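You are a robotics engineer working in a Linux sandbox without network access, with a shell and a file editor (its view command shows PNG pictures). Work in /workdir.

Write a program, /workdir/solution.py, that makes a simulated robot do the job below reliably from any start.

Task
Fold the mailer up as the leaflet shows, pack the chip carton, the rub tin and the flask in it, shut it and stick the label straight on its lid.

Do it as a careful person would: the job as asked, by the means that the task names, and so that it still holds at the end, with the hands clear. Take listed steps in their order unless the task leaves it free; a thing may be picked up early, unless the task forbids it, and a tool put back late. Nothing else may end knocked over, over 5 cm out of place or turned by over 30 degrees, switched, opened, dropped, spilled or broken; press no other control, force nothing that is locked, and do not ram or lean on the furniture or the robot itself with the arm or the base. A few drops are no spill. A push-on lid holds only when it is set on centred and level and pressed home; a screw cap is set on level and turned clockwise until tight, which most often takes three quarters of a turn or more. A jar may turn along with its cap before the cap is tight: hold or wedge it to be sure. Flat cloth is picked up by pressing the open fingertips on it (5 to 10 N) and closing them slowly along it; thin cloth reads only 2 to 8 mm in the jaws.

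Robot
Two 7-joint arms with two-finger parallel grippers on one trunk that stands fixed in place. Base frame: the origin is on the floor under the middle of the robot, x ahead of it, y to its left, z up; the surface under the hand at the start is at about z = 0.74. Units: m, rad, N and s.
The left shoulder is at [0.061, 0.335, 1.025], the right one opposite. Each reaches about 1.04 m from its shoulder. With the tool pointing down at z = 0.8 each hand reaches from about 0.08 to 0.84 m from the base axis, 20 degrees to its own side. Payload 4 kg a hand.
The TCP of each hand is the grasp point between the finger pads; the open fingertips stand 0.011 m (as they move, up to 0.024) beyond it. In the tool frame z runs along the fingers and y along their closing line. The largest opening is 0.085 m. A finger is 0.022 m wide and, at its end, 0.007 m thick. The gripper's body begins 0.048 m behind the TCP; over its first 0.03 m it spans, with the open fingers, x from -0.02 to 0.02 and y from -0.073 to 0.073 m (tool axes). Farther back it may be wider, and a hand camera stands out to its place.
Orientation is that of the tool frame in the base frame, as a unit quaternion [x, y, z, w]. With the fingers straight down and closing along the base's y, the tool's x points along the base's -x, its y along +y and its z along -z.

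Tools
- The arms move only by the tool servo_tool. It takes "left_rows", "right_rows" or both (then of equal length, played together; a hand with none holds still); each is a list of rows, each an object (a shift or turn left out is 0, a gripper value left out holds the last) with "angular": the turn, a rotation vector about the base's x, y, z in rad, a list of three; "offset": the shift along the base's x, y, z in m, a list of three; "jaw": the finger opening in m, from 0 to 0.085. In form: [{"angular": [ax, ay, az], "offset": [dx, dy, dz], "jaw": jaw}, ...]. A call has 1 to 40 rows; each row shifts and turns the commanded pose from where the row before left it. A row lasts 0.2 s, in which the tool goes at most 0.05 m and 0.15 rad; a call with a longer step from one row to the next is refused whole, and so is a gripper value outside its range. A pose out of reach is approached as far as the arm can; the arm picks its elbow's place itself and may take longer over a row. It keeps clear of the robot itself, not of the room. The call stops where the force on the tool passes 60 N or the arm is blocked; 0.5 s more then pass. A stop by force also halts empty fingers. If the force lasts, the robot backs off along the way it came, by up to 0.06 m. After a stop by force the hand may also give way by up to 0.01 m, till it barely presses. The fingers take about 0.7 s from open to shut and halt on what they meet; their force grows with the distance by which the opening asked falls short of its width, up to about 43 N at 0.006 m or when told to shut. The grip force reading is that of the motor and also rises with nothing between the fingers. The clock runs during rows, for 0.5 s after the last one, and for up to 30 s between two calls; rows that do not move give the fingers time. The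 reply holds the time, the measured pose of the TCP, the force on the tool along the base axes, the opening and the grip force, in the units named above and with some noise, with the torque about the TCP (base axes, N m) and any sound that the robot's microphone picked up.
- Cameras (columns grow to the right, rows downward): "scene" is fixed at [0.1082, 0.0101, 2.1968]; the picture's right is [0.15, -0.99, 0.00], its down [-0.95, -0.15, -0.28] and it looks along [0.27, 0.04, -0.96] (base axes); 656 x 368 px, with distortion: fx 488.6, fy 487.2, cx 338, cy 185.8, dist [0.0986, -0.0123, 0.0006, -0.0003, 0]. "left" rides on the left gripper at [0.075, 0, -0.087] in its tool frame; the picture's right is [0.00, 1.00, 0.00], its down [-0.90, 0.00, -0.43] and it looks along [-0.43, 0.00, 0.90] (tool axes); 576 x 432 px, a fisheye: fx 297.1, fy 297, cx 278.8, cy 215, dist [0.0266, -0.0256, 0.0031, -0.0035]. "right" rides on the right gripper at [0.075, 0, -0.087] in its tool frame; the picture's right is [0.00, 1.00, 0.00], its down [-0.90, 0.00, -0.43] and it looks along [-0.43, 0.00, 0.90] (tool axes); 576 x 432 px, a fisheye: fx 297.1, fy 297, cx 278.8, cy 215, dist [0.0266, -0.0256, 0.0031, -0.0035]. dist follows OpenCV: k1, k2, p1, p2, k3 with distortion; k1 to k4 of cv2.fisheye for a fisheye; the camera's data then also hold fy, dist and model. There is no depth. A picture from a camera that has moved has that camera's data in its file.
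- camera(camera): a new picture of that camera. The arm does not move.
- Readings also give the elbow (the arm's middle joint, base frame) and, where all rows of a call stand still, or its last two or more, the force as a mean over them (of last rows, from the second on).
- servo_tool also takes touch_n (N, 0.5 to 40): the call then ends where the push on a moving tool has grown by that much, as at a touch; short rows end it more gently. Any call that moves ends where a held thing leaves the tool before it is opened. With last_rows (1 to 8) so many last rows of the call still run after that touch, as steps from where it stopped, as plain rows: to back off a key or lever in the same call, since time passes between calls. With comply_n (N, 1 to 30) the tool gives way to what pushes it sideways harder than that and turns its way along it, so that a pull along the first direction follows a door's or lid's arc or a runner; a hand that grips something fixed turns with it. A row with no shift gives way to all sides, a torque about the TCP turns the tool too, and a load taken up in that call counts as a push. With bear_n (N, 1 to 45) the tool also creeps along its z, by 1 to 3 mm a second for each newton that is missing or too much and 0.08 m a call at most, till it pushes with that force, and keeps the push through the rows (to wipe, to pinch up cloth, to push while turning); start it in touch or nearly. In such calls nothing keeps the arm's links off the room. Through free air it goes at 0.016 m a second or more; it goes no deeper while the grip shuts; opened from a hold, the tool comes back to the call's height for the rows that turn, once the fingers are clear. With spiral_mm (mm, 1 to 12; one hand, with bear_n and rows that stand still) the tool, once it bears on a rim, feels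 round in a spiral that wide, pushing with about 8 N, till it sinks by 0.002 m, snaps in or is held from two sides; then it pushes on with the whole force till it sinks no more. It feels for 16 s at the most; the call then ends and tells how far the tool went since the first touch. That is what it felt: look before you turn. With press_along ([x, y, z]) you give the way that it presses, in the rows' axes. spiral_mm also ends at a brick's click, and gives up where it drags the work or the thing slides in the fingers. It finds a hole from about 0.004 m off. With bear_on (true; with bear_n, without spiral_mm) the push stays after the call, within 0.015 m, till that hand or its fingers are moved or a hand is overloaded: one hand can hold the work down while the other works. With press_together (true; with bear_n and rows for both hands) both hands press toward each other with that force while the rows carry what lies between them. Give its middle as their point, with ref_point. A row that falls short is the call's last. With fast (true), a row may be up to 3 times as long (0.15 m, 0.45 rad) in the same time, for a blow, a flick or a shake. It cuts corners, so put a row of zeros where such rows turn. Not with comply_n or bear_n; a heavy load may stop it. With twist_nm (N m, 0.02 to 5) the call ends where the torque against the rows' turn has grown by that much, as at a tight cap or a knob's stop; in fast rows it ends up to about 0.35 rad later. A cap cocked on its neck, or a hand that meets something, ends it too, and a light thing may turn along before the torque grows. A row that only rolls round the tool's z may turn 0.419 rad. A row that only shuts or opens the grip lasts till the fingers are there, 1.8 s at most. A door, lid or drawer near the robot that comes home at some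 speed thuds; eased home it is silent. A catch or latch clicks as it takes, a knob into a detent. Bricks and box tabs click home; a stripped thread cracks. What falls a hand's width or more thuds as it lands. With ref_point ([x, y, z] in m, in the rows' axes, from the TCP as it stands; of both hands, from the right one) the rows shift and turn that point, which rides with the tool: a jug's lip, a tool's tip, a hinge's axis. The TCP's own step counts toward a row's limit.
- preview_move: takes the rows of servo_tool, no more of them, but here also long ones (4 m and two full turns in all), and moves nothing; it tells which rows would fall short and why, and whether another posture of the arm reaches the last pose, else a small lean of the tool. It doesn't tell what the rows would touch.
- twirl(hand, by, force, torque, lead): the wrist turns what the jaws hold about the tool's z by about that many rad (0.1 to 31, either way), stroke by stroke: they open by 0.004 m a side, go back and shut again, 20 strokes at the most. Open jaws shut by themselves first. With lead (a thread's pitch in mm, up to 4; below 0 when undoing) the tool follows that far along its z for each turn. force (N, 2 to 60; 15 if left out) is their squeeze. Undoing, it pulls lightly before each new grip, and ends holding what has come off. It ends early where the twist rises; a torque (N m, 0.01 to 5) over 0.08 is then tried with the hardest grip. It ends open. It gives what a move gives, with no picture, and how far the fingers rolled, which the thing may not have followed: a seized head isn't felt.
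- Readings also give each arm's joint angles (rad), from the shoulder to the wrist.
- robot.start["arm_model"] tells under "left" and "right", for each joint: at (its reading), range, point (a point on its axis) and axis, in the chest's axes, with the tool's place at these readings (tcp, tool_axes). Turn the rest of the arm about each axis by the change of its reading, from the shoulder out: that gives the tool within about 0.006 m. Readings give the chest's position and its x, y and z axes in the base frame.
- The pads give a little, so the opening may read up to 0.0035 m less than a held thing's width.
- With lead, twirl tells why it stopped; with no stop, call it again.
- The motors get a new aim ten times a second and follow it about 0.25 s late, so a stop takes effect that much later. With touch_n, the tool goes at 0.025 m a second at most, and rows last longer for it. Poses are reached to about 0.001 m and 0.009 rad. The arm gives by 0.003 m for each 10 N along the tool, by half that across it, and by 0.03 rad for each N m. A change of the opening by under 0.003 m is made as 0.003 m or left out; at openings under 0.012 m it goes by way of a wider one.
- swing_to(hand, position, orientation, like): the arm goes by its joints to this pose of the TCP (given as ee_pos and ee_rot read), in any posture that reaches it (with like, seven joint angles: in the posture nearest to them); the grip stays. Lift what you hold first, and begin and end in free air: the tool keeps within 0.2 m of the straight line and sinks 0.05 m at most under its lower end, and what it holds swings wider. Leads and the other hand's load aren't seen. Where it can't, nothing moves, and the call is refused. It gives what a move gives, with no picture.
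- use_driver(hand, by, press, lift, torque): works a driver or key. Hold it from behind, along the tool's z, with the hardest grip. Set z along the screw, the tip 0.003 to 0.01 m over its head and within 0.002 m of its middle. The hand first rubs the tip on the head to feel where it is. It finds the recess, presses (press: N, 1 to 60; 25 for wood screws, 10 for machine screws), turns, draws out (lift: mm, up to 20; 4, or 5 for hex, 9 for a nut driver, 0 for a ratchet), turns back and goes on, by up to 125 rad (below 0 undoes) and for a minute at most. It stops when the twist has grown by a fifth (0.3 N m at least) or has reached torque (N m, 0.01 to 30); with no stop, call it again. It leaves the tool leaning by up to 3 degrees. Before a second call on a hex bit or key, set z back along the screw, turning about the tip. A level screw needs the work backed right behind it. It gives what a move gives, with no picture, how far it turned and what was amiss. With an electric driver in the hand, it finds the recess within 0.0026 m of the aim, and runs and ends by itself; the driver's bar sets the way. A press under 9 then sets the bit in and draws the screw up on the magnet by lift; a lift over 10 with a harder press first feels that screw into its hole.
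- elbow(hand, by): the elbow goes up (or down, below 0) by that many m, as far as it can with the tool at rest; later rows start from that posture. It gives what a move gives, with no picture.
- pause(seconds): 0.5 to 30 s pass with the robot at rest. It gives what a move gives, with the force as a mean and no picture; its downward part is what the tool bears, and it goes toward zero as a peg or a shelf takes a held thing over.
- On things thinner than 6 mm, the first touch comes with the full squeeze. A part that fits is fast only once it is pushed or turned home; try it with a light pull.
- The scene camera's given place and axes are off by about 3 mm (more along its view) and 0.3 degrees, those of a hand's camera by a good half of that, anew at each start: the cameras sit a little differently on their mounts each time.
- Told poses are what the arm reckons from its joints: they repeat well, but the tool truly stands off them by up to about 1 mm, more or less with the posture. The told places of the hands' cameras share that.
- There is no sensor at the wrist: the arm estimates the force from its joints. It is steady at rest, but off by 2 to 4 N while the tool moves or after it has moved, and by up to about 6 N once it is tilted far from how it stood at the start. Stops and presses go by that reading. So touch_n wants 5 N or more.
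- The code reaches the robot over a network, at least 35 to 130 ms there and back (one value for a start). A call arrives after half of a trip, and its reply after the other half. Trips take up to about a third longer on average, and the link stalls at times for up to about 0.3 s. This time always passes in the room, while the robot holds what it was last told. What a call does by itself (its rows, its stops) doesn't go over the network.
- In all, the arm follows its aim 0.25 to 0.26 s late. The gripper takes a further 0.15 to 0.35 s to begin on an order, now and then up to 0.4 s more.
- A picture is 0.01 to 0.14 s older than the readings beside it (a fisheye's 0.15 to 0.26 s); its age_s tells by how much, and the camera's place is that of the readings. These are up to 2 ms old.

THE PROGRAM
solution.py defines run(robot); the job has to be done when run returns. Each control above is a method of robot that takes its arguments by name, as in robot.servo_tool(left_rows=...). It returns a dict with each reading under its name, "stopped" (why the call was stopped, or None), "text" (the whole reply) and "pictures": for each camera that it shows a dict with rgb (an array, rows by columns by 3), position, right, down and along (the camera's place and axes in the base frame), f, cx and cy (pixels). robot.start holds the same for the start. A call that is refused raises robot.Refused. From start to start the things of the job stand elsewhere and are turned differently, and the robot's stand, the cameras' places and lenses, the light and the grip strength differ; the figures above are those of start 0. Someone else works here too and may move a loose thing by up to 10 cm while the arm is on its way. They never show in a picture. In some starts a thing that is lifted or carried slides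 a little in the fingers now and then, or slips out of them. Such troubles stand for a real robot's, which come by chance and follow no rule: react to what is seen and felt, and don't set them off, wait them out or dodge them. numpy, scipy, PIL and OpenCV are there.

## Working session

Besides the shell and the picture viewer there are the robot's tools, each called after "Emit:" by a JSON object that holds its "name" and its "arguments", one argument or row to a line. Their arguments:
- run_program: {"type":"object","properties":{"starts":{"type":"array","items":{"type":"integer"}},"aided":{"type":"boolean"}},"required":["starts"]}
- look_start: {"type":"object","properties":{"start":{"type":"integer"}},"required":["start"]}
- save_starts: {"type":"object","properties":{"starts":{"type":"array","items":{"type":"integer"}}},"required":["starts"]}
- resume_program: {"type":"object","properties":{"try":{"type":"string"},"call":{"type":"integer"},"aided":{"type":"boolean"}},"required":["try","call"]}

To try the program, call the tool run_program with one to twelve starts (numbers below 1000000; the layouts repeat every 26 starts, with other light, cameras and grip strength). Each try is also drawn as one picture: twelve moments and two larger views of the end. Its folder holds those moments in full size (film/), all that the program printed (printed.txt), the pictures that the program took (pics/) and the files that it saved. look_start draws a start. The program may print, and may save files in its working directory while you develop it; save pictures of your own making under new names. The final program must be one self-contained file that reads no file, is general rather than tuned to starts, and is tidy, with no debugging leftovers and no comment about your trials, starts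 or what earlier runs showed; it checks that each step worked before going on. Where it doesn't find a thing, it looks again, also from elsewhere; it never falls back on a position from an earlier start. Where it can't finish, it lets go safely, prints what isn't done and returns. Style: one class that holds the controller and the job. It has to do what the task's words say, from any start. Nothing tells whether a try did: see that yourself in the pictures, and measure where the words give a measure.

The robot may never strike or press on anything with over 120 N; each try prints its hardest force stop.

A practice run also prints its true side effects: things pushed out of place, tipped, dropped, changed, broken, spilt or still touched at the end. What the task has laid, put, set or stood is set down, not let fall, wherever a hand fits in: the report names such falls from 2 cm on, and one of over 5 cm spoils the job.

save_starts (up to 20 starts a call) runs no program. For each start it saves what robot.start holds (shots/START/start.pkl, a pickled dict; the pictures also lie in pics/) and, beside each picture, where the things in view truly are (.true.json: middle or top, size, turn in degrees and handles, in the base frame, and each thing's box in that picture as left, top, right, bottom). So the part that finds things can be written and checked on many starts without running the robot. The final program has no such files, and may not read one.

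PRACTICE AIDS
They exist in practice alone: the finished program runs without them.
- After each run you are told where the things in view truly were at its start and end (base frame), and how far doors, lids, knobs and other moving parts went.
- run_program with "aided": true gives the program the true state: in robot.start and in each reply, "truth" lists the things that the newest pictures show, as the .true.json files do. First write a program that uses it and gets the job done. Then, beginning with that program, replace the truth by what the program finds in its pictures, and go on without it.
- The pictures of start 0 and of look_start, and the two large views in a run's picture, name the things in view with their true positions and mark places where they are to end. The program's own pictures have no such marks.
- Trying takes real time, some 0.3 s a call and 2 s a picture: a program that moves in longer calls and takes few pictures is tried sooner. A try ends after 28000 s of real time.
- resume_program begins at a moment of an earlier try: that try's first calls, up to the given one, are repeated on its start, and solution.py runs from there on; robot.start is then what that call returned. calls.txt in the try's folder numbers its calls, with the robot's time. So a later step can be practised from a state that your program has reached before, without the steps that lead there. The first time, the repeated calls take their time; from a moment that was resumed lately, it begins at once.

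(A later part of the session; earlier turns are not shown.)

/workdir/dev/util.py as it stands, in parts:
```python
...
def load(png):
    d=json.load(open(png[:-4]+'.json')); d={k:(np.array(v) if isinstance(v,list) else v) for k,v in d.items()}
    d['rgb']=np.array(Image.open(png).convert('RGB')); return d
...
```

```bash
cd /workdir/dev; cat src/5_table.py src/8_job.py
```

```text
    # Making room

    def feeder_edge(self):
        """How far to the left the label feeder reaches."""
        return -0.3 if self.label is None else put(self.label, FEEDER_OUTLINE)[:, 1].max()

    def station(self, room, least=-0.02):
        """Where the mailer is folded, with so much room between its middle and the feeder."""
        return vec(min(max(0.45, self.front + 0.07), self.back - 0.32), max(least, self.feeder_edge() + room), SQUARE)

    def table_map(self):
        return grid((self.front - 0.3, -0.75), (self.back + 0.25, self.left + 0.2), 0.005)

    def footprint(self, name):
        return put(self.goods[name], rectangle(GOODS[name]))

    def blank_course(self, goal):
        """Places by which the flat blank slides to a goal, clear of the feeder and the leaflet."""
        cells = self.table_map()
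        fixed = cells[..., 0] > self.back
        if self.label is not None:
            fixed |= paint(cells, [put(self.label, FEEDER_OUTLINE)])
        maps = np.dstack([distance(cells, mask) for mask in
                          [fixed] + [paint(cells, [self.footprint(name)]) for name in self.goods]] + [fixed])
        points = np.vstack([r[0, ::2] for r in RIMS.values()])
        pivot = 0.055 * Y  # the middle of the circle that the blank turns in
        start, end = (put(place, pivot)[:2] for place in (self.box, goal))
        short = wrap(goal[2] - self.box[2])
        vias = [start, end, (start + end) / 2] + [vec(self.back - x, y) for x in (0.25, 0.285, 0.32)
                                                  for y in np.arange(-0.15, 0.26, 0.04)]
        least, best = np.inf, None
        for via in vias:
            for twist in [short] + [short - 360 * np.sign(short)] * int(abs(short) > 120):
                for early, late in ((0, 1), (0.5, 0.5), (0.25, 0.75)):
                    knots = np.array([np.r_[at, self.box[2] + share * twist]
                                      for at, share in ((start, 0), (via, early), (via, late), (end, 1))])
                    marks = np.r_[0, np.cumsum(np.linalg.norm(np.diff(knots, axis=0) * [1, 1, 0.004], axis=1) + 1e-6)]
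                    course = np.column_stack([np.interp(span(0, marks[-1], 0.016), marks, k) for k in knots.T])
                    course[:, :2] -= pivot[1] * np.column_stack([-sin(course[:, 2]), cos(course[:, 2])])
                    swept = np.vstack([put(place, points) for place in course[1:]])
                    rows, columns = np.round((swept[:, :2] - cells[0, 0, :2]) / 0.005).astype(int).T
                    gaps = maps[rows.clip(0, len(maps) - 1), columns.clip(0, maps.shape[1] - 1)].min(0)
                    cost = (marks[-1] + 100 * max(0, 0.018 - gaps[0]) + 0.3 * np.sum(gaps[1:-1] < 0.025)
                            + 20 * max(0, self.front + 0.065 - course[1:, 0].min()))
                    if cost < least:
                        least, best = cost, course
        return best

    def cage(self, hand, place, corner):
        """The pose of shut fingers that stand on the table in a corner between an ear and a side wall."""
        ahead = put(place, corner * vec(0.162, 0.073, 0)) + WRIST * Z - shoulder(hand)
        tilt = np.degrees(np.arcsin(max(0, np.linalg.norm(ahead) - 0.69) / WRIST))
        axes = turn(unit(np.cross(ahead, Z)), tilt) @ lean(-SIDES[hand] * Y)
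        shape = FINGERS @ axes.T
        lowest = shape[:, 2].min()
        shape = shape[shape[:, 2] < lowest + CARD] @ turn(Z, place[2]) * corner
        tip = put(place, corner * (vec(0.1493, 0.0603, 0) + 0.0012 - shape.min(0)))
        return self.aloft(*tip[:2], np.interp(tip[0] - self.front, [0, 0.03], [0.0003, -0.0005]) - lowest, axes, 0.0)

    def cageable(self, place, corner):
        """Whether the left hand can stand in that corner and the right one opposite."""
        tips = {hand: put(place, -s * corner * vec(0.162, 0.073, 0)) for hand, s in SIDES.items()}
        reaches = [np.linalg.norm(tip + WRIST * Z - shoulder(hand)) for hand, tip in tips.items()]
        return (unit(tips["left"] - tips["right"])[1] > cos(82) and 0.275 < min(reaches) and max(reaches) < 0.8
                and min(tip[0] for tip in tips.values()) > self.front - 0.025)

    def slide_blank(self):
        """Slides the flat blank toward its station between two fingertips, as far as one hold allows."""
        goal = self.station(0.29)
        course = self.blank_course(goal)
        if self.clear_way(course, goal):
            return
        corners = [vec(u, v, 0) for u in (-1, 1) for v in (-1, 1)]
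        runs = [np.cumprod([self.cageable(place, corner) for place in course]).sum() for corner in corners]
        if max(runs) < 2:
            raise RuntimeError("the blank lies out of the hands' reach")
        course, corner = course[:max(runs)], corners[np.argmax(runs)]
        paths = {hand: [self.cage(hand, place, -s * corner) for place in course] for hand, s in SIDES.items()}
        wide = {hand: (path[0][0] - 0.005 * SIDES[hand] * corner, *path[0][1:]) for hand, path in paths.items()}
        for hand, (tip, axes, jaw) in wide.items():
            self.travel(hand, (tip + 0.06 * Z, axes, jaw), 0.1, paths[hand])
        self.watch(*SIDES)
        self.move({hand: [(tip + 0.008 * Z, axes, jaw)] for hand, (tip, axes, jaw) in wide.items()}, 0.1)
        self.move({hand: [wide[hand], paths[hand][0]] for hand in SIDES}, 0.03)
        self.move(paths, 0.125)
        self.box = vec(*course[-1][:2], wrap(course[-1][2]))
        self.move({hand: [(path[-1][0] + 0.06 * Z, *path[-1][1:])] for hand, path in paths.items()}, 0.1)

    def blank_ready(self):
        off = self.box - self.station(0.29)
        return abs(off[0]) < 0.012 and -0.012 < off[1] < 0.03 and abs(wrap(off[2])) < 4

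    def clear_way(self, course, goal):
        """Moves the goods that lie where the blank is to pass or to be folded. Returns whether any did."""
        cells = self.table_map()
        swept = paint(cells, [put(place, outline) for place in course for outline in OUTLINES.values()])
        folding = paint(cells, [put(goal, outline) for outline in OUTLINES.values()])
        needed = (distance(cells, swept) < 0.016) | (distance(cells, folding) < 0.04)
        blocking = [name for name in self.goods if needed[paint(cells, [self.footprint(name)])].any()]
        for name in sorted(blocking, key=lambda name: -self.goods[name][1]):
            self.post("right")
            self.achieve(f"move the {name} aside", lambda: self.set_aside(name, needed),
                         lambda: not needed[paint(cells, [self.footprint(name)])].any())
        return bool(blocking)

    # Handling the goods

    def grasp(self, name):
        """Tool axes for taking one of the goods, leaning if it lies far off, with the camera clear of things."""
        centre, options = put(self.goods[name], np.zeros(3)), []
        leans = sorted(((pitch, roll) for pitch in range(-40, 41, 5) for roll in range(-12, 13, 4)),
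                       key=lambda angles: abs(angles[0]) + 3 * abs(angles[1]))
        for along in np.outer([1, -1], turn(Z, self.goods[name][2]) @ X):
            for pitch, roll in leans:
                axes = turn(along, roll) @ turn(np.cross(Z, along), pitch) @ lean(along)
                if np.linalg.norm(centre + 0.06 * Z - (WRIST + 0.012) * axes[:, 2] - shoulder("left")) < 0.715:
                    crowding = self.crowding([self.aloft(*centre[:2], 0.005, axes)], self.obstacles("left"))
                    options.append((crowding - 0.02 * np.sign(along @ vec(1, -1.7, 0)), axes))
                    break
        if not options:
            raise RuntimeError(f"the {name} lies out of reach")
        return min(options, key=lambda option: option[0])[1]

    def locate(self, name):
        """Looks for one of the goods from above."""
        x, y = self.goods.get(name, (0.55, 0.35))[:2]
        spots = [(np.clip(x - 0.02, 0.36, 0.6), y + 0.03, -Y), (0.5, 0.47, -Y), (0.58, 0.3, X), (0.4, 0.3, X), (0.55, 0.2, Y)]
        if not self.search("left", spots, lambda views: self.find_goods(views, [name])):
            raise RuntimeError(f"the {name} isn't to be seen")

    def pick(self, name, then=()):
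        """Takes one of the goods and lifts it just over the others."""
        width = GOODS[name][1]
        for _ in range(4):
            place, axes = self.goods[name], self.grasp(name)
            height = 0.003 + 0.012 * abs(axes[2, 0]) + 0.04 * abs(axes[2, 1])
            tip, axes, _ = self.aloft(*place[:2], height, axes)
            self.travel("left", (tip - 0.05 * axes[:, 2], axes, OPEN), 0.08, [(tip, axes, OPEN)] * 2 + list(then))
            if not self.find_goods([self.view("left")], [name]):
                self.locate(name)
            elif np.linalg.norm((self.goods[name] - place)[:2]) < 0.012 and abs(sin(self.goods[name][2] - place[2])) < 0.14:
                break
        else:
            raise RuntimeError(f"the {name} doesn't stay in view")
        tip = self.aloft(*self.goods[name][:2], height, axes)[0]
        self.run("left", [(tip - 0.02 * axes[:, 2], axes, width + 0.024)], 0.1)
        if self.run("left", [(tip, axes, width + 0.024)], touch=10):
            raise RuntimeError(f"the fingers met something beside the {name}")
        self.grip("left", width - 0.008)
        self.task["left"] = name
        self.check_grip(name)
        self.shift("left", 0.022 * Z, 0.06)
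        return height

    def check_grip(self, name):
        if not -0.006 < self.now["left_opening"] - GOODS[name][1] < 0.006:
            raise RuntimeError(f"the {name} isn't in the fingers")

    def set_aside(self, name, needed):
        """Puts one of the goods on the nearest bare spot within easy reach."""
        self.locate(name)
        cells = self.table_map()
        x, y = cells[..., 0], cells[..., 1]
        off_table = (x < self.front) | (x > self.back - 0.03) | (y > self.left)
        taken = paint(cells, [self.footprint(other) for other in self.goods if other != name]
                      + [put(self.box, outline) for outline in OUTLINES.values()])
        spare = np.minimum.reduce([distance(cells, needed) - 0.064, distance(cells, taken) - 0.084,
                                   distance(cells, off_table) - 0.058])
        reach = np.linalg.norm(cells[..., :2] - shoulder("left")[:2], axis=-1)
        cost = np.linalg.norm(cells[..., :2] - self.goods[name][:2], axis=-1) + 30 * np.maximum(0, -spare)
        cost[(reach < 0.29) | (reach > 0.67) | (y < self.box[1])] = np.inf
        spot = cells[np.unravel_index(cost.argmin(), cost.shape)]
        self.pick(name, [self.aloft(*spot[:2], 0.025, self.grasp(name))])
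        tip, axes, jaw = self.here("left")
        self.run("left", [(np.r_[local(self.frame, spot)[:2], tip[2]], axes, jaw)], 0.1)
        self.check_grip(name)
        self.goods[name] = vec(*spot[:2], self.goods[name][2])
        self.shift("left", -0.014 * Z, 0.06)
        self.shift("left", -0.014 * Z, 0.02, touch=6)
        self.let_go("left")
        self.grip("left", OPEN)
        if not self.find_goods([self.view("left")], [name]):
            self.locate(name)

    def pack(self, name):
        """Lays one of the goods in the mailer, on those that are in it."""
        self.look("left")
        if name not in self.goods:
            self.locate(name)
        if self.grasp(name)[2, 2] > -cos(3):
            cells = self.table_map()
            self.set_aside(name, distance(cells, paint(cells, [put(self.box, OUTLINES["base"])])) < 0.1)
        axes, jaw, level = lean(-Y), GOODS[name][1] - 0.008, GOODS_HEIGHT * len(self.packed)
        way_in = [(vec(u, v, 0.088), axes, jaw) for u, v in ((-0.19, -0.035), (-0.1, -0.035), (0, -0.03), (0, -0.005))]
        beside = vec(-0.19, -0.035, 0.025), axes, jaw
        height = self.pick(name)
        self.travel("left", beside, 0.025, way_in)
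        self.check_grip(name)
        self.watch("right")
        rest = CARD + level + height
        self.run("left", way_in + [(vec(0, -0.005, rest + 0.009), axes, jaw)], 0.12)
        touched = self.shift("left", -0.018 * Z, 0.02, touch=6)
        self.check_grip(name)
        if not touched or self.tip("left")[2] > rest + 0.012:
            raise RuntimeError(f"the {name} doesn't come to rest in the mailer")
        self.task["left"] = None
        self.packed.append(name)
        del self.goods[name]
        self.grip("left", jaw + 0.02)
        self.run("left", [(tip + 0.012 * Z, axes, jaw + 0.02) for tip, _, _ in way_in[::-1]])

    # The job

    def recover(self):
        """Frees both hands after a step has gone wrong, setting down whatever is still carried."""
        for hand in SIDES:
            try:
                if self.task[hand] in GOODS and self.now[hand + "_opening"] > GOODS[self.task[hand]][1] - 0.006:
                    self.shift(hand, -(self.tip(hand)[2] + 0.002) * Z, touch=6)
                if self.task[hand] != "label":
                    if self.task[hand] is None and self.tip(hand)[2] < 0.19:
                        self.task[hand] = "nothing"
                    self.let_go(hand)
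            except (RuntimeError, self.robot.Refused) as trouble:
                print(f"The {hand} hand couldn't draw back: {trouble}")

    def achieve(self, what, action, done, eye=None, expected=(), tries=3):
        """Repeats an action until its check holds; eye names the hand that measures the mailer afterwards."""
        for _ in range(tries):
            if done():
                return
            try:
                action()
            except (RuntimeError, self.robot.Refused) as trouble:
                print(f"Trying to {what}: {trouble}")
                self.recover()
            if eye:
                self.look(eye, expected)
        if not done():
            raise RuntimeError(f"couldn't {what}")

    def bend(self, what, action, eye, expected, least):
        """Folds until the first of the expected bends is at least so large."""
        hinge = next(iter(expected))
        self.achieve(what, action, lambda: self.bends[hinge] >= least, eye, expected)

    def lay_out(self):
        self.survey()
        self.look("left")
        self.achieve("slide the blank square", self.slide_blank, self.blank_ready, "left", tries=10)
        if self.clear_way([self.box], self.box):
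            self.look("left")

    def raise_walls(self):
        eye = HANDS[self.front_side()]
        self.bend("crease the front wall", self.crease_front, eye, {"front wall": 47}, 20)
        self.bend("crease the back wall", self.crease_back, "left", {"back wall": 62, "left back ear": 9, "lid": 0}, 35)
        self.bend("stand the back wall up", self.stand_back, "left",
                  {"back wall": 95, "left back ear": -36, "right back ear": -36}, 78)
        self.bend("stand the front wall up", self.stand_front, eye,
                  {"front wall": 93, "left front ear": -36, "right front ear": -36}, 78)

    def close_side(self, s):
        hand = HANDS[s]
        ears = {f"{hand} front ear": 92, f"{hand} back ear": 92}
        rolled = {f"{hand} outer wall": 90, f"{hand} wall top": 82, f"{hand} inner wall": 98}
        self.achieve(f"fold the {hand} ears in", lambda: self.fold_ears(s),
                     lambda: min(self.bends[name] for name in ears) > 55, hand, ears)
        self.sounds = ""
        self.achieve(f"roll the {hand} side over", lambda: self.roll_side(s),
                     lambda: "click" in self.sounds and self.bends[f"{hand} outer wall"] > 80, hand, rolled)
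        self.bends.update({**rolled, **dict.fromkeys(ears, 90), "front wall": 90, "back wall": 90})
        self.loose -= {*rolled, *ears, "front wall", "back wall"}

    def bring(self, place):
        """Draws the folded mailer to a place and lets go of it."""
        def draw():
            self.carry("left", place)
            self.let_go("left")

        self.achieve("move the mailer", draw, lambda: self.task["left"] is None
                     and np.linalg.norm((place - self.box)[:2]) < 0.025 and abs(wrap(self.box[2] - SQUARE)) < 6, "left")

    def pack_goods(self):
        self.bring(vec(0.48, max(-0.03, self.feeder_edge() + 0.23), SQUARE))
        for name in GOODS:
            self.achieve(f"pack the {name}", lambda: self.pack(name), lambda: name in self.packed, tries=5)

    def close_lid(self):
        self.look("left")
        self.bring(vec(0.53, max(0.1, self.feeder_edge() + 0.3), SQUARE))
        for s, hand in HANDS.items():
            self.bend(f"fold the {hand} wing in", lambda: self.fold_wing(s), hand, {f"{hand} wing": 100}, 70)
        self.bend("shut the lid", self.shut, "left", {"lid": 90, "tuck": 89}, 85)

    def steps(self):
        return [("lay the blank out", self.lay_out), ("raise the front and back walls", self.raise_walls),
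                ("close the left side", lambda: self.close_side(-1)), ("close the right side", lambda: self.close_side(1)),
                ("pack the goods", self.pack_goods), ("shut the lid", self.close_lid)]

    def work(self):
        steps = self.steps()
        try:
            while steps:
                steps[0][1]()
                steps.pop(0)
        except (RuntimeError, self.robot.Refused) as trouble:
            print(f"Stopped: {trouble}. Not done: {', '.join(what for what, _ in steps)}.")
            self.recover()


def run(robot):
    MailerPacker(robot).work()
```

```bash
cd /workdir/dev; cat src/6_fold.py
```

```text
    # Finger work on flaps. A flap turns about a hinge point from the direction out toward up.

    @staticmethod
    def under(hinge, out, up, angle, reach, axes, shape=FINGERS):
        """Where the fingertips lie against a flap's underside, so far from its hinge."""
        along, away = out * cos(angle) + up * sin(angle), out * sin(angle) - up * cos(angle)
        return hinge + reach * along + (CARD / 2 + (shape @ axes.T @ -away).max()) * away

    def against(self, hinge, out, up, angle, length, overlap, axes, shape=FINGERS):
        """Where the fingers touch a flap, with their tips or, if they lean over it, with their sides."""
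        along, away = out * cos(angle) + up * sin(angle), out * sin(angle) - up * cos(angle)
        back = -axes[:, 2]
        if back @ away >= 0 or back @ along < 0.3:
            return self.under(hinge, out, up, angle, length - overlap, axes, shape)
        shaft = unit(along * (back @ along) + away * (back @ away))
        flank = unit(away - shaft * (away @ shaft))
        edge = hinge + length * along + CARD / 2 * away + (shape @ axes.T @ -flank).max() * flank
        return edge - shaft * min(overlap, (edge[2] - 0.005) / max(shaft[2], 1e-6))

    def shove(self, hinge, out, reach, axes, first, last):
        """The path that pushes a wall up from one angle to another; axes gives the tool's for each."""
        return [(self.under(hinge, out, Z, a, reach, axes(a)), axes(a), 0.0) for a in span(first, last)]

    def press(self, hand, spot, axes, force, top=0.12):
        """Holds the mailer down with open fingertips."""
        other = HANDS[-SIDES[hand]]
        self.let_go(hand)
        self.travel(hand, (spot + 0.008 * Z, axes, OPEN), top)
        if self.task[other] is None and self.tip(other)[2] > 0.15:
            self.watch(other)
        self.sync(hand)
        zero = self.force(hand)
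        self.task[hand] = "press"
        self.shift(hand, -(0.006 + force[2] / 4000) * Z, 0.05)
        self.bear(hand, force, zero)

    def prise(self, hand, hinge, out, length, axes, push, then):
        """Starts a flat flap's fold by pressing on its edge and rolling it up."""
        back = (FINGERS[FINGERS[:, 2] == 0] @ axes.T @ -out).max()

        def pose(angle, depth, height=-0.0008):
            return hinge + (length - depth) * (out * cos(angle) + Z * sin(angle)) + back * out + height * Z, axes, 0.0

        self.travel(hand, pose(0, -0.006, 0.006), then=then)
        self.sync(hand)
        zero, depth = self.force(hand), 0.003
        self.run(hand, [pose(0, -0.006), pose(0, depth)], 0.03)
        for _ in range(4):
            lack = push - (self.force(hand) - zero) @ out
            if lack < 1.5:
                break
            depth += min(0.004, lack / 2200)
            self.run(hand, [pose(0, depth)], 0.03)
        self.run(hand, [pose(a, depth) for a in span(2, 44, 4)], 0.04)
        self.run(hand, [pose(a, depth) for a in span(44, 22, 5)] + [pose(22, -0.014)], 0.06)

    def overfold(self, hand, hinge, out, axes, first):
        """Folds a wall nearly flat onto the base, so that it springs back to upright."""
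        goal, aim, marks = 161, 158, np.arange(130, 181)
        heights = np.array([self.under(hinge, out, Z, a, 0.06, axes(a))[2] for a in marks])
        self.run(hand, self.shove(hinge, out, 0.06, axes, first, aim), 0.08)
        for _ in range(12):
            angle = np.interp(-self.tip(hand)[2], -heights, marks)
            if angle > goal - 1:
                break
            if aim - angle < 10 and aim < goal + 9:
                aim = min(goal + 9, aim + max(1.5, 11 - (aim - angle)))
                self.run(hand, self.shove(hinge, out, 0.06, axes, aim, aim), 0.03)
            else:
                self.pause(1)
        self.run(hand, self.shove(hinge, out, 0.06, axes, goal + 2, goal + 2), 0.03)
        self.pause(2)
        self.run(hand, self.shove(hinge, out, 0.06, axes, goal, 84), 0.08)

    # The front and back walls

    def hold_base(self, s):
        self.press(HANDS[s], vec(s * 0.03, 0.035, 0), lean(-Y, 0, 12), vec(0, 4, 32))

    def hold_side(self, s):
        self.press(HANDS[s], vec(s * 0.195, 0, 0), lean(s * X, s * 10), vec(0, -3, 34), top=0.06)

    def front_side(self):
        """The side whose hand has room to work between the mailer and the robot."""
        return 1 if self.box[1] > 0.05 else -1

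    def crease_front(self):
        def axes(angle):
            return lean(-s * X, 0, np.interp(angle, [20, 90], [-25, -10]))

        s = self.front_side()
        hand, hinge = HANDS[s], vec(s * 0.015, -0.059, CARD / 2)
        path = [(self.against(hinge, -Y, Z, a, 0.0708, 0.012, axes(a)), axes(a), 0.0) for a in span(10, 105)]
        self.post(hand)
        self.hold_base(-s)
        self.prise(hand, vec(s * 0.025, -0.059, 0), -Y, 0.0703, lean(-s * X, 0, -3), 13, path)
        self.run(hand, [(path[0][0] - 0.012 * Y, *path[0][1:])] + path, 0.08)
        self.run(hand, path[:4:-1], 0.1)
        self.shift(hand, vec(0, -0.02, 0.05))
        self.let_go(HANDS[-s])

    def crease_back(self):
        """Raises the back wall, with the lid on it, by its left ear."""
        hand, level = "left", tool(X * cos(28) - Y * sin(28), Y)
        hinge, corner = vec(-0.095, 0.088, CARD / 2), vec(-0.095, 0.059, CARD / 2)

        def ear(angle):
            return -X * cos(angle) + Z * sin(angle)

        def fork(angle, depth, jaw=0.03):
            edge = hinge + 0.054 * ear(angle) - CARD / 2 * ear(angle + 90)
            return edge - depth * ear(55) + jaw / 2 * ear(145), turn(Y, 55) @ level, jaw

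        def stroke(wall, bend):
            rotation = turn(X, wall) @ turn(Y, bend)
            return corner + rotation @ turn(Y, -55) @ (fork(55, 0.028, CARD)[0] - corner), rotation @ level, 0.0

        tip, axes, jaw = fork(16, 0.003)
        raising = [stroke(a, np.interp(a, [20, 85], [55, 0])) for a in range(5, 126, 5)]
        self.post(hand)
        self.hold_base(1)
        self.prise(hand, vec(-0.095, 0.092, 0), -X, 0.054, lean(Y, -3, 0), 9, raising)
        self.travel(hand, (tip - 0.012 * X + 0.03 * Z, axes, jaw), 0)
        self.run(hand, [(tip - 0.012 * X, axes, jaw)]
                 + [fork(16 + 39 * t, 0.003 + 0.025 * t) for t in np.linspace(0, 1, 7)], 0.06)
        self.run(hand, [(*fork(55, 0.028, CARD)[:2], 0.0)], 0.03)
        self.task[hand] = "ear"
        self.hold_side(1)
        self.run(hand, raising, 0.08, spin=0.6)
        self.pause(2)
        self.run(hand, [stroke(a, 0) for a in range(120, 64, -5)], 0.06, spin=0.6)
        self.let_go(hand)
        self.let_go("right")

    def stand_back(self):
        def axes(angle):
            return lean(X, *np.interp(angle, [90, 135], [1, 0]) * vec(-30, 25))

        hinge, first = vec(0.01, 0.059, CARD / 2), min(65, self.bends["back wall"] + 5)
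        tip, start, jaw = self.shove(hinge, Y, 0.06, axes, first, first)[0]
        self.post("left")
        self.hold_side(1)
        self.travel("left", (tip + 0.06 * Y - 0.2 * X, start, jaw), 0.1, self.shove(hinge, Y, 0.06, axes, first, 160))
        self.shift("left", 0.2 * X)
        self.overfold("left", hinge, Y, axes, first)
        tip, end, jaw = self.here("left")
        self.run("left", [(tip + 0.03 * Y, end, jaw), (tip + 0.03 * Y - 0.24 * X, end, jaw)])
        self.let_go("right")

    def stand_front(self):
        def axes(angle):
            return lean(-s * X, s * 10, np.interp(angle, [50, 90, 130], [-20, -15, -10]))

        s = self.front_side()
        hand, hinge = HANDS[s], vec(-s * 0.02, -0.059, CARD / 2)
        path = self.shove(hinge, -Y, 0.06, axes, 35, 160)
        self.post(hand)
        self.hold_side(-s)
        self.travel(hand, (path[0][0] - 0.02 * Y, *path[0][1:]), 0.1, path)
        self.overfold(hand, hinge, -Y, axes, 35)
        self.shift(hand, 0.06 * Z)
        self.let_go(HANDS[-s])

    # Holding and moving the mailer by its front wall

    def take_handle(self, hand):
        s = SIDES[hand]
        if self.task[hand] == "wall":
            return
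        self.let_go(HANDS[-s])
        self.look(hand)
        tip, axes = vec(s * 0.05, -0.0605, 0.044), lean(s * X, s * 20, -2)
        self.travel(hand, (tip - 0.045 * axes[:, 2] - 0.003 * Y, axes, 0.045), 0.13, [(tip, axes, 0.0)])
        self.watch(HANDS[-s])
        self.run(hand, [(tip - 0.003 * Y, axes, 0.045)], 0.1)
        self.run(hand, [(tip, axes, 0.02)], 0.03)
        self.grip(hand, 0.0)
        self.task[hand] = "wall"

    def carry(self, hand, place):
        """Takes the mailer by its front wall and draws it to a place."""
        self.take_handle(hand)
        if np.linalg.norm((place - self.box)[:2]) > 0.012 or abs(wrap(place[2] - self.box[2])) > 4:
            tip, axes, jaw = self.here(hand)
            goal = local(self.frame, put(place, tip)), turn(Z, place[2] - self.frame[2]) @ axes, jaw
            other = HANDS[-SIDES[hand]]
            if (place[1] - self.box[1]) * SIDES[other] < 0:
                self.box = place
                self.post(other)
                self.box = self.frame
            self.run(hand, [(tip + 0.002 * Z, axes, jaw), (goal[0] + 0.002 * Z, *goal[1:]), goal], 0.1)
            self.box = self.frame = place

    # The ears and the side walls

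    def ear_path(self, s, wall, first, last):
        path = []
        for angle in span(first, last, 8):
            if wall == "back":
                hinge, inward = vec(s * 0.095, 0.059, np.interp(angle, [60, 110], [0.015, 0.03])), -Y
                axes = lean(s * X, s * np.interp(angle, [0, 30, 60, 95, 130, 160], [40, 42, 45, 32, 15, 5]),
                            np.interp(angle, [-5, 25, 55, 90, 130, 160], [12, -3, -20, -21, -22, -23]))
            else:
                hinge, inward = vec(s * 0.095, -0.059, 0.036), Y
                axes = lean(-Y, s * np.interp(angle, [0, 90, 160], [5, 8, 5]),
                            np.interp(angle, [0, 45, 130, 160], [-8, 0, 6, 8]))
            path.append((self.against(hinge, s * X, inward, angle, 0.054, 0.013, axes), axes, 0.0))
        return path

    def steady(self, s):
        """Has the other hand hold the mailer where side s can be folded, and measures it there."""
        holder, place = HANDS[-s], self.station(0.4 if s > 0 else 0.29)
        if self.task[holder] != "wall":
            self.carry(holder, place)
            self.look(HANDS[s])

    def fold_ears(self, s):
        hand = HANDS[s]
        self.steady(s)
        for wall, top, lead_in in (("back", 0.12, [vec(0.06 * s, 0.02, 0.03), 0.02 * Y]), ("front", 0.1, [-0.01 * Y])):
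            path = self.ear_path(s, wall, -55, 158)
            path = [(path[0][0] + offset, *path[0][1:]) for offset in lead_in] + path
            self.travel(hand, path[0], top, path)
            self.run(hand, path[1:], 0.09)
            self.pause(4)
            self.run(hand, self.ear_path(s, wall, 158, 75), 0.1)
            self.shift(hand, 0.07 * Z)

    def roll_path(self, s, first, last):
        """Rolls a side over: one finger leads the inner wall round and the other backs the outer wall."""
        def direction(angle):
            return s * X * cos(angle) + Z * sin(angle)

        path = []
        for angle in span(first, last, 5):
            outer = np.interp(angle, [0, 20, 60, 115], [0, 8, 35, 90])
            top = np.interp(angle, [0, 20, 60, 115, 180, 254], [0, 10, 17, 20, 52, 86])
            hinge = vec(s * 0.0983, 0, CARD / 2) + 0.071 * direction(outer) + 0.0069 * direction(outer + top)
            tilt = np.interp(angle, [20, 60, 110, 150, 205, 250], [30, 30, 20, 12, 10, -11])
            axes = lean(-Y, s * tilt, -6)
            reach = np.interp(angle, [90, 125, 170, 250], [0.048, 0.057, 0.057, 0.051])
            sense = np.sign(axes[0, 1] * s)
            outward = sense * axes[:, 1]
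            pad = self.against(hinge, s * X, Z, angle, 0.0683, 0.0683 - reach, axes, FINGER * [1, -sense, 1])
            backing = np.interp(angle, [170, 195], [0.108, 0.1008]) - 0.037 * sin(min(tilt, 0))
            jaw = (backing - s * pad[0]) / (s * outward[0]) * np.interp(angle, [135, 172], [0, 1])
            path.append((pad + outward * jaw / 2, axes, max(jaw, 0)))
        return path

    def lift_side(self, s):
        """Starts the folds of a flat side by pressing on its end and rolling it up."""
        def pose(angle, depth=None, height=0.0):
            if depth is None:
                depth = np.interp(angle, [0, 8, 18, 45], [0.003, 0.005, 0.01, 0.022])
            tilt = np.interp(angle, [3, 14], [2, 30])
            end = vec(s * 0.0983, 0, CARD / 2 + height) + (0.1462 - depth) * vec(s * cos(angle), 0, sin(angle))
            beyond = np.interp(angle, [5, 20], [0.0021, 0.004])
            return (end + 0.006 * vec(s * cos(tilt), 0, -sin(tilt)) - beyond * vec(s * sin(tilt), 0, cos(tilt)),
                    lean(-Y, s * tilt, -6), 0.0)

        hand = HANDS[s]
        self.travel(hand, pose(0, -0.007, 0.006), 0.1, [pose(a) for a in (0, 10, 20, 45)] + self.roll_path(s, 20, 250))
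        self.run(hand, [pose(0, -0.007), pose(0)], 0.03)
        self.run(hand, [pose(a) for a in span(1, 14, 1.5)], 0.04)
        self.run(hand, [pose(a) for a in span(16, 28, 3)], 0.06)
        self.run(hand, [pose(a) for a in span(30, 45, 3)], 0.06)
        self.run(hand, [pose(a) for a in span(42, 22, 5)] + [pose(22, -0.02)], 0.08)

    def roll_side(self, s):
        """Rolls a side over the ears and squeezes it until its tabs click into the base."""
        def clamp(tilt, gap, jaw):
            axes = lean(-Y, s * tilt, -6)
            outward = axes[:, 1] * np.sign(axes[0, 1] * s)
            return vec(s * 0.0998, 0, 0.059) + 0.037 * axes[:, 2] - outward * gap / 2, axes, jaw

        hand = HANDS[s]
        self.steady(s)
        tip, axes, jaw = self.roll_path(s, 20, 20)[0]
        behind = [(tip + 0.02 * s * X + height * Z, axes, jaw) for height in (0.01, 0)]
        if self.bends[hand + " outer wall"] < 12:
            self.lift_side(s)
            self.run(hand, behind, 0.1)
        else:
            self.travel(hand, behind[1], 0.16, self.roll_path(s, 20, 250))
        self.run(hand, self.roll_path(s, 20, 135), 0.1)
        self.sounds = ""
        for first, last in ((135, 175), (175, 215), (215, 250)):
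            self.run(hand, self.roll_path(s, first, last), 0.04)
        self.run(hand, [clamp(7 * t - 11, 0.033 - 0.015 * t, 0.031 - 0.019 * t) for t in np.linspace(0, 1, 7)], 0.03)
        self.run(hand, [clamp(4 * t - 4, 0.018 - 0.008 * t, 0.012 - 0.012 * t) for t in np.linspace(0, 1, 5)], 0.03)
        self.shift(hand, -0.019 * Z, 0.02)
        for _ in range(4):
            if "click" in self.sounds:
                break
            if self.force(hand)[2] < 40:
                self.shift(hand, -0.003 * Z, 0.02)
            self.pause(3)
        self.run(hand, [(self.tip(hand) - 0.003 * Z, *self.here(hand)[1:])], 0.03)
        self.grip(hand, 0.025)
        self.shift(hand, 0.09 * Z)

    # The lid

    @staticmethod
    def tuck_pinch(s, lid, tuck, jaw=0.0, back=0.0):
        axes, rotation = lean(s * X, s * 62), turn(X, lid + tuck)
        ridge = LID_HINGE + turn(X, lid) @ (0.1145 * Z)
        return ridge + rotation @ (vec(s * 0.05, 0, 0.04) - back * axes[:, 2]), rotation @ axes, jaw

    def hold_tuck(self, s):
        hand, other = HANDS[s], HANDS[-s]
        lid, tuck = self.bends["lid"] + 90 - self.bends["back wall"], max(0, self.bends["tuck"])
        if self.task[other] is None:
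            self.post(other)
        self.travel(hand, self.tuck_pinch(s, lid, tuck, 0.05, 0.06), 0.2, [self.tuck_pinch(s, 0, a) for a in span(0, 106)])
        if self.task[other] is None:
            self.watch(other)
        self.run(hand, [self.tuck_pinch(s, lid, tuck, 0.05)], 0.1)
        self.run(hand, [self.tuck_pinch(s, lid, tuck, 0.02)], 0.03)
        self.grip(hand, 0.0)
        self.task[hand] = "tuck"

    def hold_rim(self):
        """Holds the mailer down by the top of its right side, clear of the lid's way."""
        if self.task["right"] is None:
            self.post("left")
            self.press("right", vec(0.104, 0, 0.072), lean(X, 25), vec(0, 0, 14), top=0.11)

    def wing_path(self, s, first, last):
        path = []
        for angle in span(first, last, 8):
            axes = lean(s * X, s * np.interp(angle, [0, 60, 100, 140, 175], [50, 50, 40, 25, 15]),
                        np.interp(angle, [0, 45, 90, 130, 175], [5, -10, -20, -30, -38]))
            path.append((self.against(vec(s * 0.087, 0.06, 0.138), s * X, -Y, angle, 0.061, 0.014, axes), axes, 0.0))
        return path

    def fold_wing(self, s):
        hand, path = HANDS[s], self.wing_path(s, -15, 177)
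        tip, axes, jaw = path[0]
        self.hold_tuck(-s)
        self.travel(hand, (tip + vec(0.05 * s, 0.01, 0.02), axes, jaw), 0.16, path)
        self.run(hand, [(tip + 0.01 * Y, axes, jaw)] + path, 0.09)
        self.pause(4)
        self.run(hand, self.wing_path(s, 177, 85), 0.1)
        self.shift(hand, vec(0.08 * s, -0.03, 0))
        self.let_go(HANDS[-s])

    def fold_tuck(self):
        """Creases the tuck. A lid that leans forward is first bent back, so that it stands stiff."""
        lid, tuck = self.bends["lid"], max(0, self.bends["tuck"])
        self.hold_rim()
        self.hold_tuck(-1)
        if lid > 8:
            self.run("left", [self.tuck_pinch(-1, a, tuck) for a in span(lid, -30)], 0.1)
            self.pause(3)
            self.run("left", [self.tuck_pinch(-1, a, tuck) for a in span(-30, 0)], 0.1)
        self.run("left", [self.tuck_pinch(-1, 0, a) for a in span(tuck, 108)], 0.1)
        self.pause(5)
        self.run("left", [self.tuck_pinch(-1, 0, a) for a in span(108, 58)], 0.1)
        self.let_go("left")

    def shut(self):
        """Pinches the tuck in against the lid, steers it behind the front wall and presses the lid home."""
        def roof(lid, tuck):
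            ridge = LID_HINGE + turn(X, lid) @ (0.1145 * Z)
            return (ridge + turn(X, lid + tuck) @ vec(0, CARD / 2, np.interp(tuck, [70, 105], [0.034, 0.044])),
                    ridge + turn(X, lid) @ vec(0, CARD / 2, -0.04))

        def straddle(front, tilt, jaw):
            return front + vec(0, cos(tilt), -sin(tilt)) * jaw / 2, lean(-X, 0, tilt), jaw

        def slope(front, back):
            return np.degrees(np.arctan2(front[2] - back[2], back[1] - front[1]))

        def pinch(first, last):
            path = []
            for tuck in span(first, last, 3):
                front, back = roof(np.interp(tuck, [55, 72, 87, 100, 113], [0, 14, 27, 38, 52]), tuck)
                jaw = min(OPEN, np.linalg.norm(back - front) + np.interp(tuck, [80, 95], [0.02, 0]))
                path.append(straddle(front, min(slope(front, back), np.interp(tuck, [50, 75], [-18, 8])), jaw))
            return path

        if self.bends["lid"] > 8 or self.bends["tuck"] < 40:
            self.fold_tuck()
            self.look("left", {"lid": 0, "tuck": 58})
        hand, start = "left", self.bends["tuck"] - 9
        tip, axes, jaw = pinch(start, start)[0]
        self.hold_rim()
        self.travel(hand, (tip + 0.02 * Z, axes, jaw), 0.25, pinch(start, 113))
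        for first, last in ((start, 75), (75, 95), (95, 113)):
            if self.run(hand, pinch(first, last), 0.04, touch=15):
                raise RuntimeError("the lid doesn't give way")
        holds = [roof(lid, 113) for lid in span(52, 63, 2)]
        self.run(hand, [straddle(front, slope(front, back), np.linalg.norm(back - front)) for front, back in holds], 0.03)
        path, narrow = [], self.jaw[hand]
        for lid in span(63, 90, 2):
            tilt, jaw = np.interp(lid, [63, 80], [slope(*holds[-1]), 0]), np.interp(lid, [63, 76], [narrow, OPEN])
            path.append(straddle(roof(lid, 113)[1] - vec(0, cos(tilt), -sin(tilt)) * jaw, tilt, jaw))
        self.run(hand, path[:8], 0.03)
        self.run(hand, path[8:], 0.03)
        self.shift(hand, -0.004 * Z, 0.02)
        self.shift(hand, 0.01 * Z, 0.02)
        self.shift(hand, 0.06 * Z, 0.05)
        self.let_go("right")
```

```bash
cd /workdir/dev; grep -n "def " ops.py | tail -30; sed -n '/def label_grip/,$p' ops.py | head -120; cat S L; cat pic.py; cat dry.py
```

```text
81:def against(hinge,out,up,angle,length,overlap,R,shape=SHUT):
89:def handle_pose(s,jaw=0.0): return (vec(s*0.05,-0.0605,0.044),lean(s*X,s*20,-2),jaw)
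90:def handle(c,s):
94:def unhandle(c,s):
97:def back_ear_path(s,a0,a1):
101:def front_ear_path(s,a0,a1):
105:def ears(c,s,to=158):
116:def fork(hinge,out,up,angle,length,overlap,R,toward,jaw):
120:def chain_angles(t):
122:def chain_path(s,t0,t1):
132:def lift_chain(c,s):
134:    def P(a,press=None,dz=0):
144:def roll_chain(c,s):
151:def clamp(s,k,jaw,z=0.059,ask=None):
155:def seat(c,s):
161:def carry(c,h,C,yaw):
165:def pack(c,name,level):
178:def tuck_pose(s,T,jaw=0.0,out=0.0,lid=0.0):
181:def pinch_tuck(c,s):
185:def wing_path(s,a0,a1):
189:def wing(c,s):
194:def roll_tuck(c,s):
200:def roof(L,T,rf=0.044,rb=0.04):
204:def straddle(s,front,k,jaw):
207:def tuck_path(s,t0,t1):
214:def both(s,f,b):
216:def shut(c,s):
228:def label_grip(phi,slope,edge,back=0.0,jaw=0.0,tilt=0.0):
233:def setframe(c,t):
235:def take_label(c,phi):
def label_grip(phi,slope,edge,back=0.0,jaw=0.0,tilt=0.0):
    """pinch on the label's near edge (its middle at edge), the label sloping down away from it"""
    d=vec(-sind(phi),cosd(phi),0); R=tool(d*cosd(tilt)-Z*sind(tilt),np.cross(Z,d)); S=turn(X,-slope)
    tip=vec(np.interp(phi,[20,45,90],[0,0.028,0.028]),0.019-0.011*sind(phi),0)
    return (edge+S@(tip-back*R[:,2]),S@R,jaw)
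def setframe(c,t):
    c.C=vec(*t['centre'][:2],0.74); c.yaw=t['yaw']; c.M=turn(Z,c.yaw)
def take_label(c,phi):
    h='right'; setframe(c,c.T['label']); e=vec(0,-0.048,0.075)
    G=lambda *a,**k: label_grip(phi,*a,**k)
    peel=[G(35*t,e+vec(0,0.014*t*t,0.045*t),tilt=8*(1-t)) for t in np.linspace(0,1,6)]+[G(35,e+vec(0,0.02,0.09))]
    c.travel(h,G(0,e,0.04,0.024,8),0.14,[G(0,e,0,0.024,8)]+peel)
    c.run(h,[G(0,e,0,0.024,8)],0.06); c.pic(h); c.grip(h,0); log(c.T['label'])
    c.run(h,peel[:4],0.03,'peel'); c.pic('scene'); log(c.T['label']); c.run(h,peel[4:],0.03,'peel'); c.pic('scene'); c.pic(h); log(c.T['label'],c.T.get('label feeder'))
#!/usr/bin/env python
"""S [runprefix ...] : summary of logs; S -r run a b : lines of calls a..b"""
import sys,glob,re
a=sys.argv[1:]
if a and a[0]=='-r':
    d=glob.glob('/workdir/runs/%s*'%a[1])[0]; n=0
    for l in open(d+'/log.txt'):
        if l[0].isdigit(): n=int(l.split()[0])
        if int(a[2])<=n<=int(a[3]): print(l.rstrip()[:260])
    sys.exit()
brief='-b' in a; a=[x for x in a if x!='-b']
ds=[d for p in a for d in sorted(glob.glob('/workdir/runs/%s*'%p))] or sorted(glob.glob('/workdir/runs/*'))[-1:]
for d in ds:
    print('#',d.split('/')[-1]); crash=False; what=''
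    for l in open(d+'/log.txt'):
        l=l.rstrip(); crash|='CRASH' in l
        if l.startswith('=='): what=l[3:]
        if l.startswith('==') and not brief: print(l)
        elif '  FIT' in l:
            sh=float(re.search(r'share (\S+)',l).group(1)); e=re.search(r'err \??\((.*?)\)',l); e=[abs(float(x)) for x in e.group(1).split(',')] if e else [0]
            if (not brief and 'watch' not in l) or sh<0.7 or max(e)>2.5: print(re.sub(r' \S+s$','',l).replace('FIT look ','').replace('share ',''))
        elif crash or any(k in l for k in('TROUBLE','REFUSED','END','NOTE')): print(what if 'TROUBLE' in l and brief else '',l[:300])
        elif '!!' in l and 'TOUCH' not in l and not (brief and 'click' in l): print(l[:230])
    print(open(d+'/printed.txt').read()[:900],end='')
#!/bin/bash
d=$(ls -d /workdir/runs/* | tail -${1:-1} | head -1); echo $d; cat $d/log.txt
"""pic.py run call...  -> pics/m.png"""
import sys,glob,numpy as np
from PIL import Image
def files(d):
    cams=[int(l.split()[0]) for l in open(d+'/calls.txt') if l.split()[3]=='camera']
    fs=[f for f in sorted(glob.glob(d+'/pics/*.png'),key=lambda f:int(f.split('/')[-1].split('_')[0])) if int(f.split('/')[-1].split('_')[0])>0]
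    return dict(zip(cams[::-1],fs[::-1]))
if __name__=='__main__':
    d=glob.glob('/workdir/runs/%s*'%sys.argv[1])[0]; F=files(d); fs=[F[int(a)] for a in sys.argv[2:]]; n=min(len(fs),2 if len(fs)<5 else 3)
    o=Image.new('RGB',(576*n,432*((len(fs)+n-1)//n)))
    for i,f in enumerate(fs): o.paste(Image.open(f),(i%n*576,i//n*432))
    o.save('/workdir/pics/m.png'); print([f.split('/')[-1] for f in fs])
"""kinematic stand-in: python dry.py first last starts..."""
import sys,os,pickle,time
src=open('/workdir/solution.py').read(); os.makedirs('/tmp/dry%d'%os.getpid(),exist_ok=True); os.chdir('/tmp/dry%d'%os.getpid()); exec(compile(src,'solution.py','exec'))
LAY=pickle.load(open('/tmp/lay.pkl','rb')); LAY[0]['left']=0.68; LAY[11]['back']=0.8; LAY[19]['back']=0.75; LAY[25]['left']=0.55; LAY[22]['back']=0.8
class R:
    class Refused(Exception): pass
    def __init__(s,n): s.start=pickle.load(open(f'/workdir/shots/{n}/start.pkl','rb')); s.now=dict(s.start); s.notes=[]; s.swings=0
    def where(s): return '<'.join([f.function for f in inspect.stack(0)[2:12] if f.function not in SKIP|{'travel'}][:2])
    def servo_tool(s,**k):
        n=dict(s.now); n['stopped']=None; n['text']='heard: click'
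        for h in SIDES:
            rows=k.get(h+'_rows') or []; p=np.array(n[h+'_ee_pos']); Rm=Rotation.from_quat(n[h+'_ee_rot']); q=np.array(n[h+'_joint angles']); over=np.zeros(7); short=0
            assert len(rows)<=40
            for r in rows:
                assert np.linalg.norm(r.get('offset',0))<=0.05 and 0<=r.get('jaw',0)<=0.085; json.dumps(r)
                p=p+r.get('offset',0); Rm=Rotation.from_rotvec(r.get('angular',[0,0,0]))*Rm; n[h+'_opening']=r.get('jaw',n[h+'_opening'])
                for _ in range(6):
                    p1,R1,J,P=s.c.kinematics(h,q); e=np.r_[p-p1,rotvec(Rm.as_matrix()@R1.T)]
                    if abs(e).max()<0.003: break
                    d=J.T@np.linalg.solve(J@J.T+1e-4*np.eye(6),e); q=q+d/max(1,abs(d).max()/0.25)
                over=np.maximum(over,abs(q)-JOINT_LIMITS); short=max(short,abs(e).max()); n[h+'_elbow']=P[3]
            if rows:
                n[h+'_joint angles']=q; n[h+'_ee_pos']=p; n[h+'_ee_rot']=Rm.as_quat(); m=len(rows)
                if over.max()>0 or short>0.004: s.notes.append('%s %s j%d+%.2f'%(s.where(),h[0],over.argmax()+1,over.max())+(' SHORT' if short>0.004 else ''))
                for g,(_,w) in GOODS.items():
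                    if abs(n[h+'_opening']-(w-0.008))<1e-6 and len(rows)==1 and 'offset' not in rows[0]: n[h+'_opening']=w-0.002; s.w=w
                    if s.c.task[h]==g: n[h+'_opening']=w-0.002
                if k.get('touch_n')==6: n['stopped']='as much as was asked'
        n['time']+=0.2*m+0.7; s.now=n; return n
    def swing_to(s,hand,position,orientation,like):
        n=dict(s.now); n[hand+'_ee_pos']=position; n[hand+'_ee_rot']=orientation; n[hand+'_joint angles']=like; n['stopped']=None; n['time']+=5; s.now=n; s.swings+=1; return n
    def pause(s,seconds): s.now['time']+=seconds; return s.now
import json
class Dry(Dev):
    def view(s,h): return {}
    def find_table(s,v): s.front,s.left,s.back=(s.L[k] for k in('front','left','back'))
    def find_blank(s,v): s.box=s.L['mailer']
    def find_label(s,v): s.label=s.L['label']; return True
    def find_goods(s,v,names):
        for n in names:
            if n not in s.packed: s.goods.setdefault(n,s.L[n])
        return list(names)
    def fit_mailer(s,v,place,known,loose,calibrate=False): return place,known,1.0
    def label_on_lid(s,*a,**k): return vec(0.025,0.003,0)
    def best_route(s,hand,start,goal,top,then,angles=None):
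        out=super().best_route(hand,start,goal,top,then,angles); s.route=(s.crowding(out[0][:-1],s.obstacles(hand))); return out
    def travel(s,hand,*a,**k):
        super().travel(hand,*a,**k)
        if s.route>0.25: s.robot.r.notes.append('%s crowd %.1f'%(s.robot.r.where(),s.route))
for n in map(int,sys.argv[3:] or range(26)):
    r=R(n); c=Dry(r); r.c=c; c.L=LAY[n]; t=time.time(); c.go(int(sys.argv[1]),int(sys.argv[2]))
    w=[s[0] for s in c.states]
    print(n,'%.0fs cpu%.0f'%(r.now['time'],time.time()-t),'slides',sum('slide' in x for x in w),'aside',sum('aside' in x for x in w),'swings',r.swings,'; '.join(dict.fromkeys(r.notes)),flush=True)
txt=open('log.txt').read()
if 'CRASH' in txt: print(txt[txt.index('CRASH'):][:1500])
os.system('cp log.txt /tmp/log.txt')
```

```bash
cd /workdir; ls runs | tail -20; cat shots/17/pics/000_scene.true.json | python -c "
import json,sys
for t in json.load(sys.stdin):
    if not t['name'].startswith('mailer '): print(t)
"
```

```text
047_start17
048_start17
049_start17
050_start17
051_start17
052_start17
054_start1
054_start12
054_start15
054_start20
054_start23
054_start9
055_start0
055_start19
055_start5
056_start5
057_start0
057_start17
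058_start0
059_start17Traceback (most recent call last):
  File "<string>", line 4, in <module>
    if not t['name'].startswith('mailer '): print(t)
           ~^^^^^^^^
TypeError: string indices must be integers, not 'str'
```

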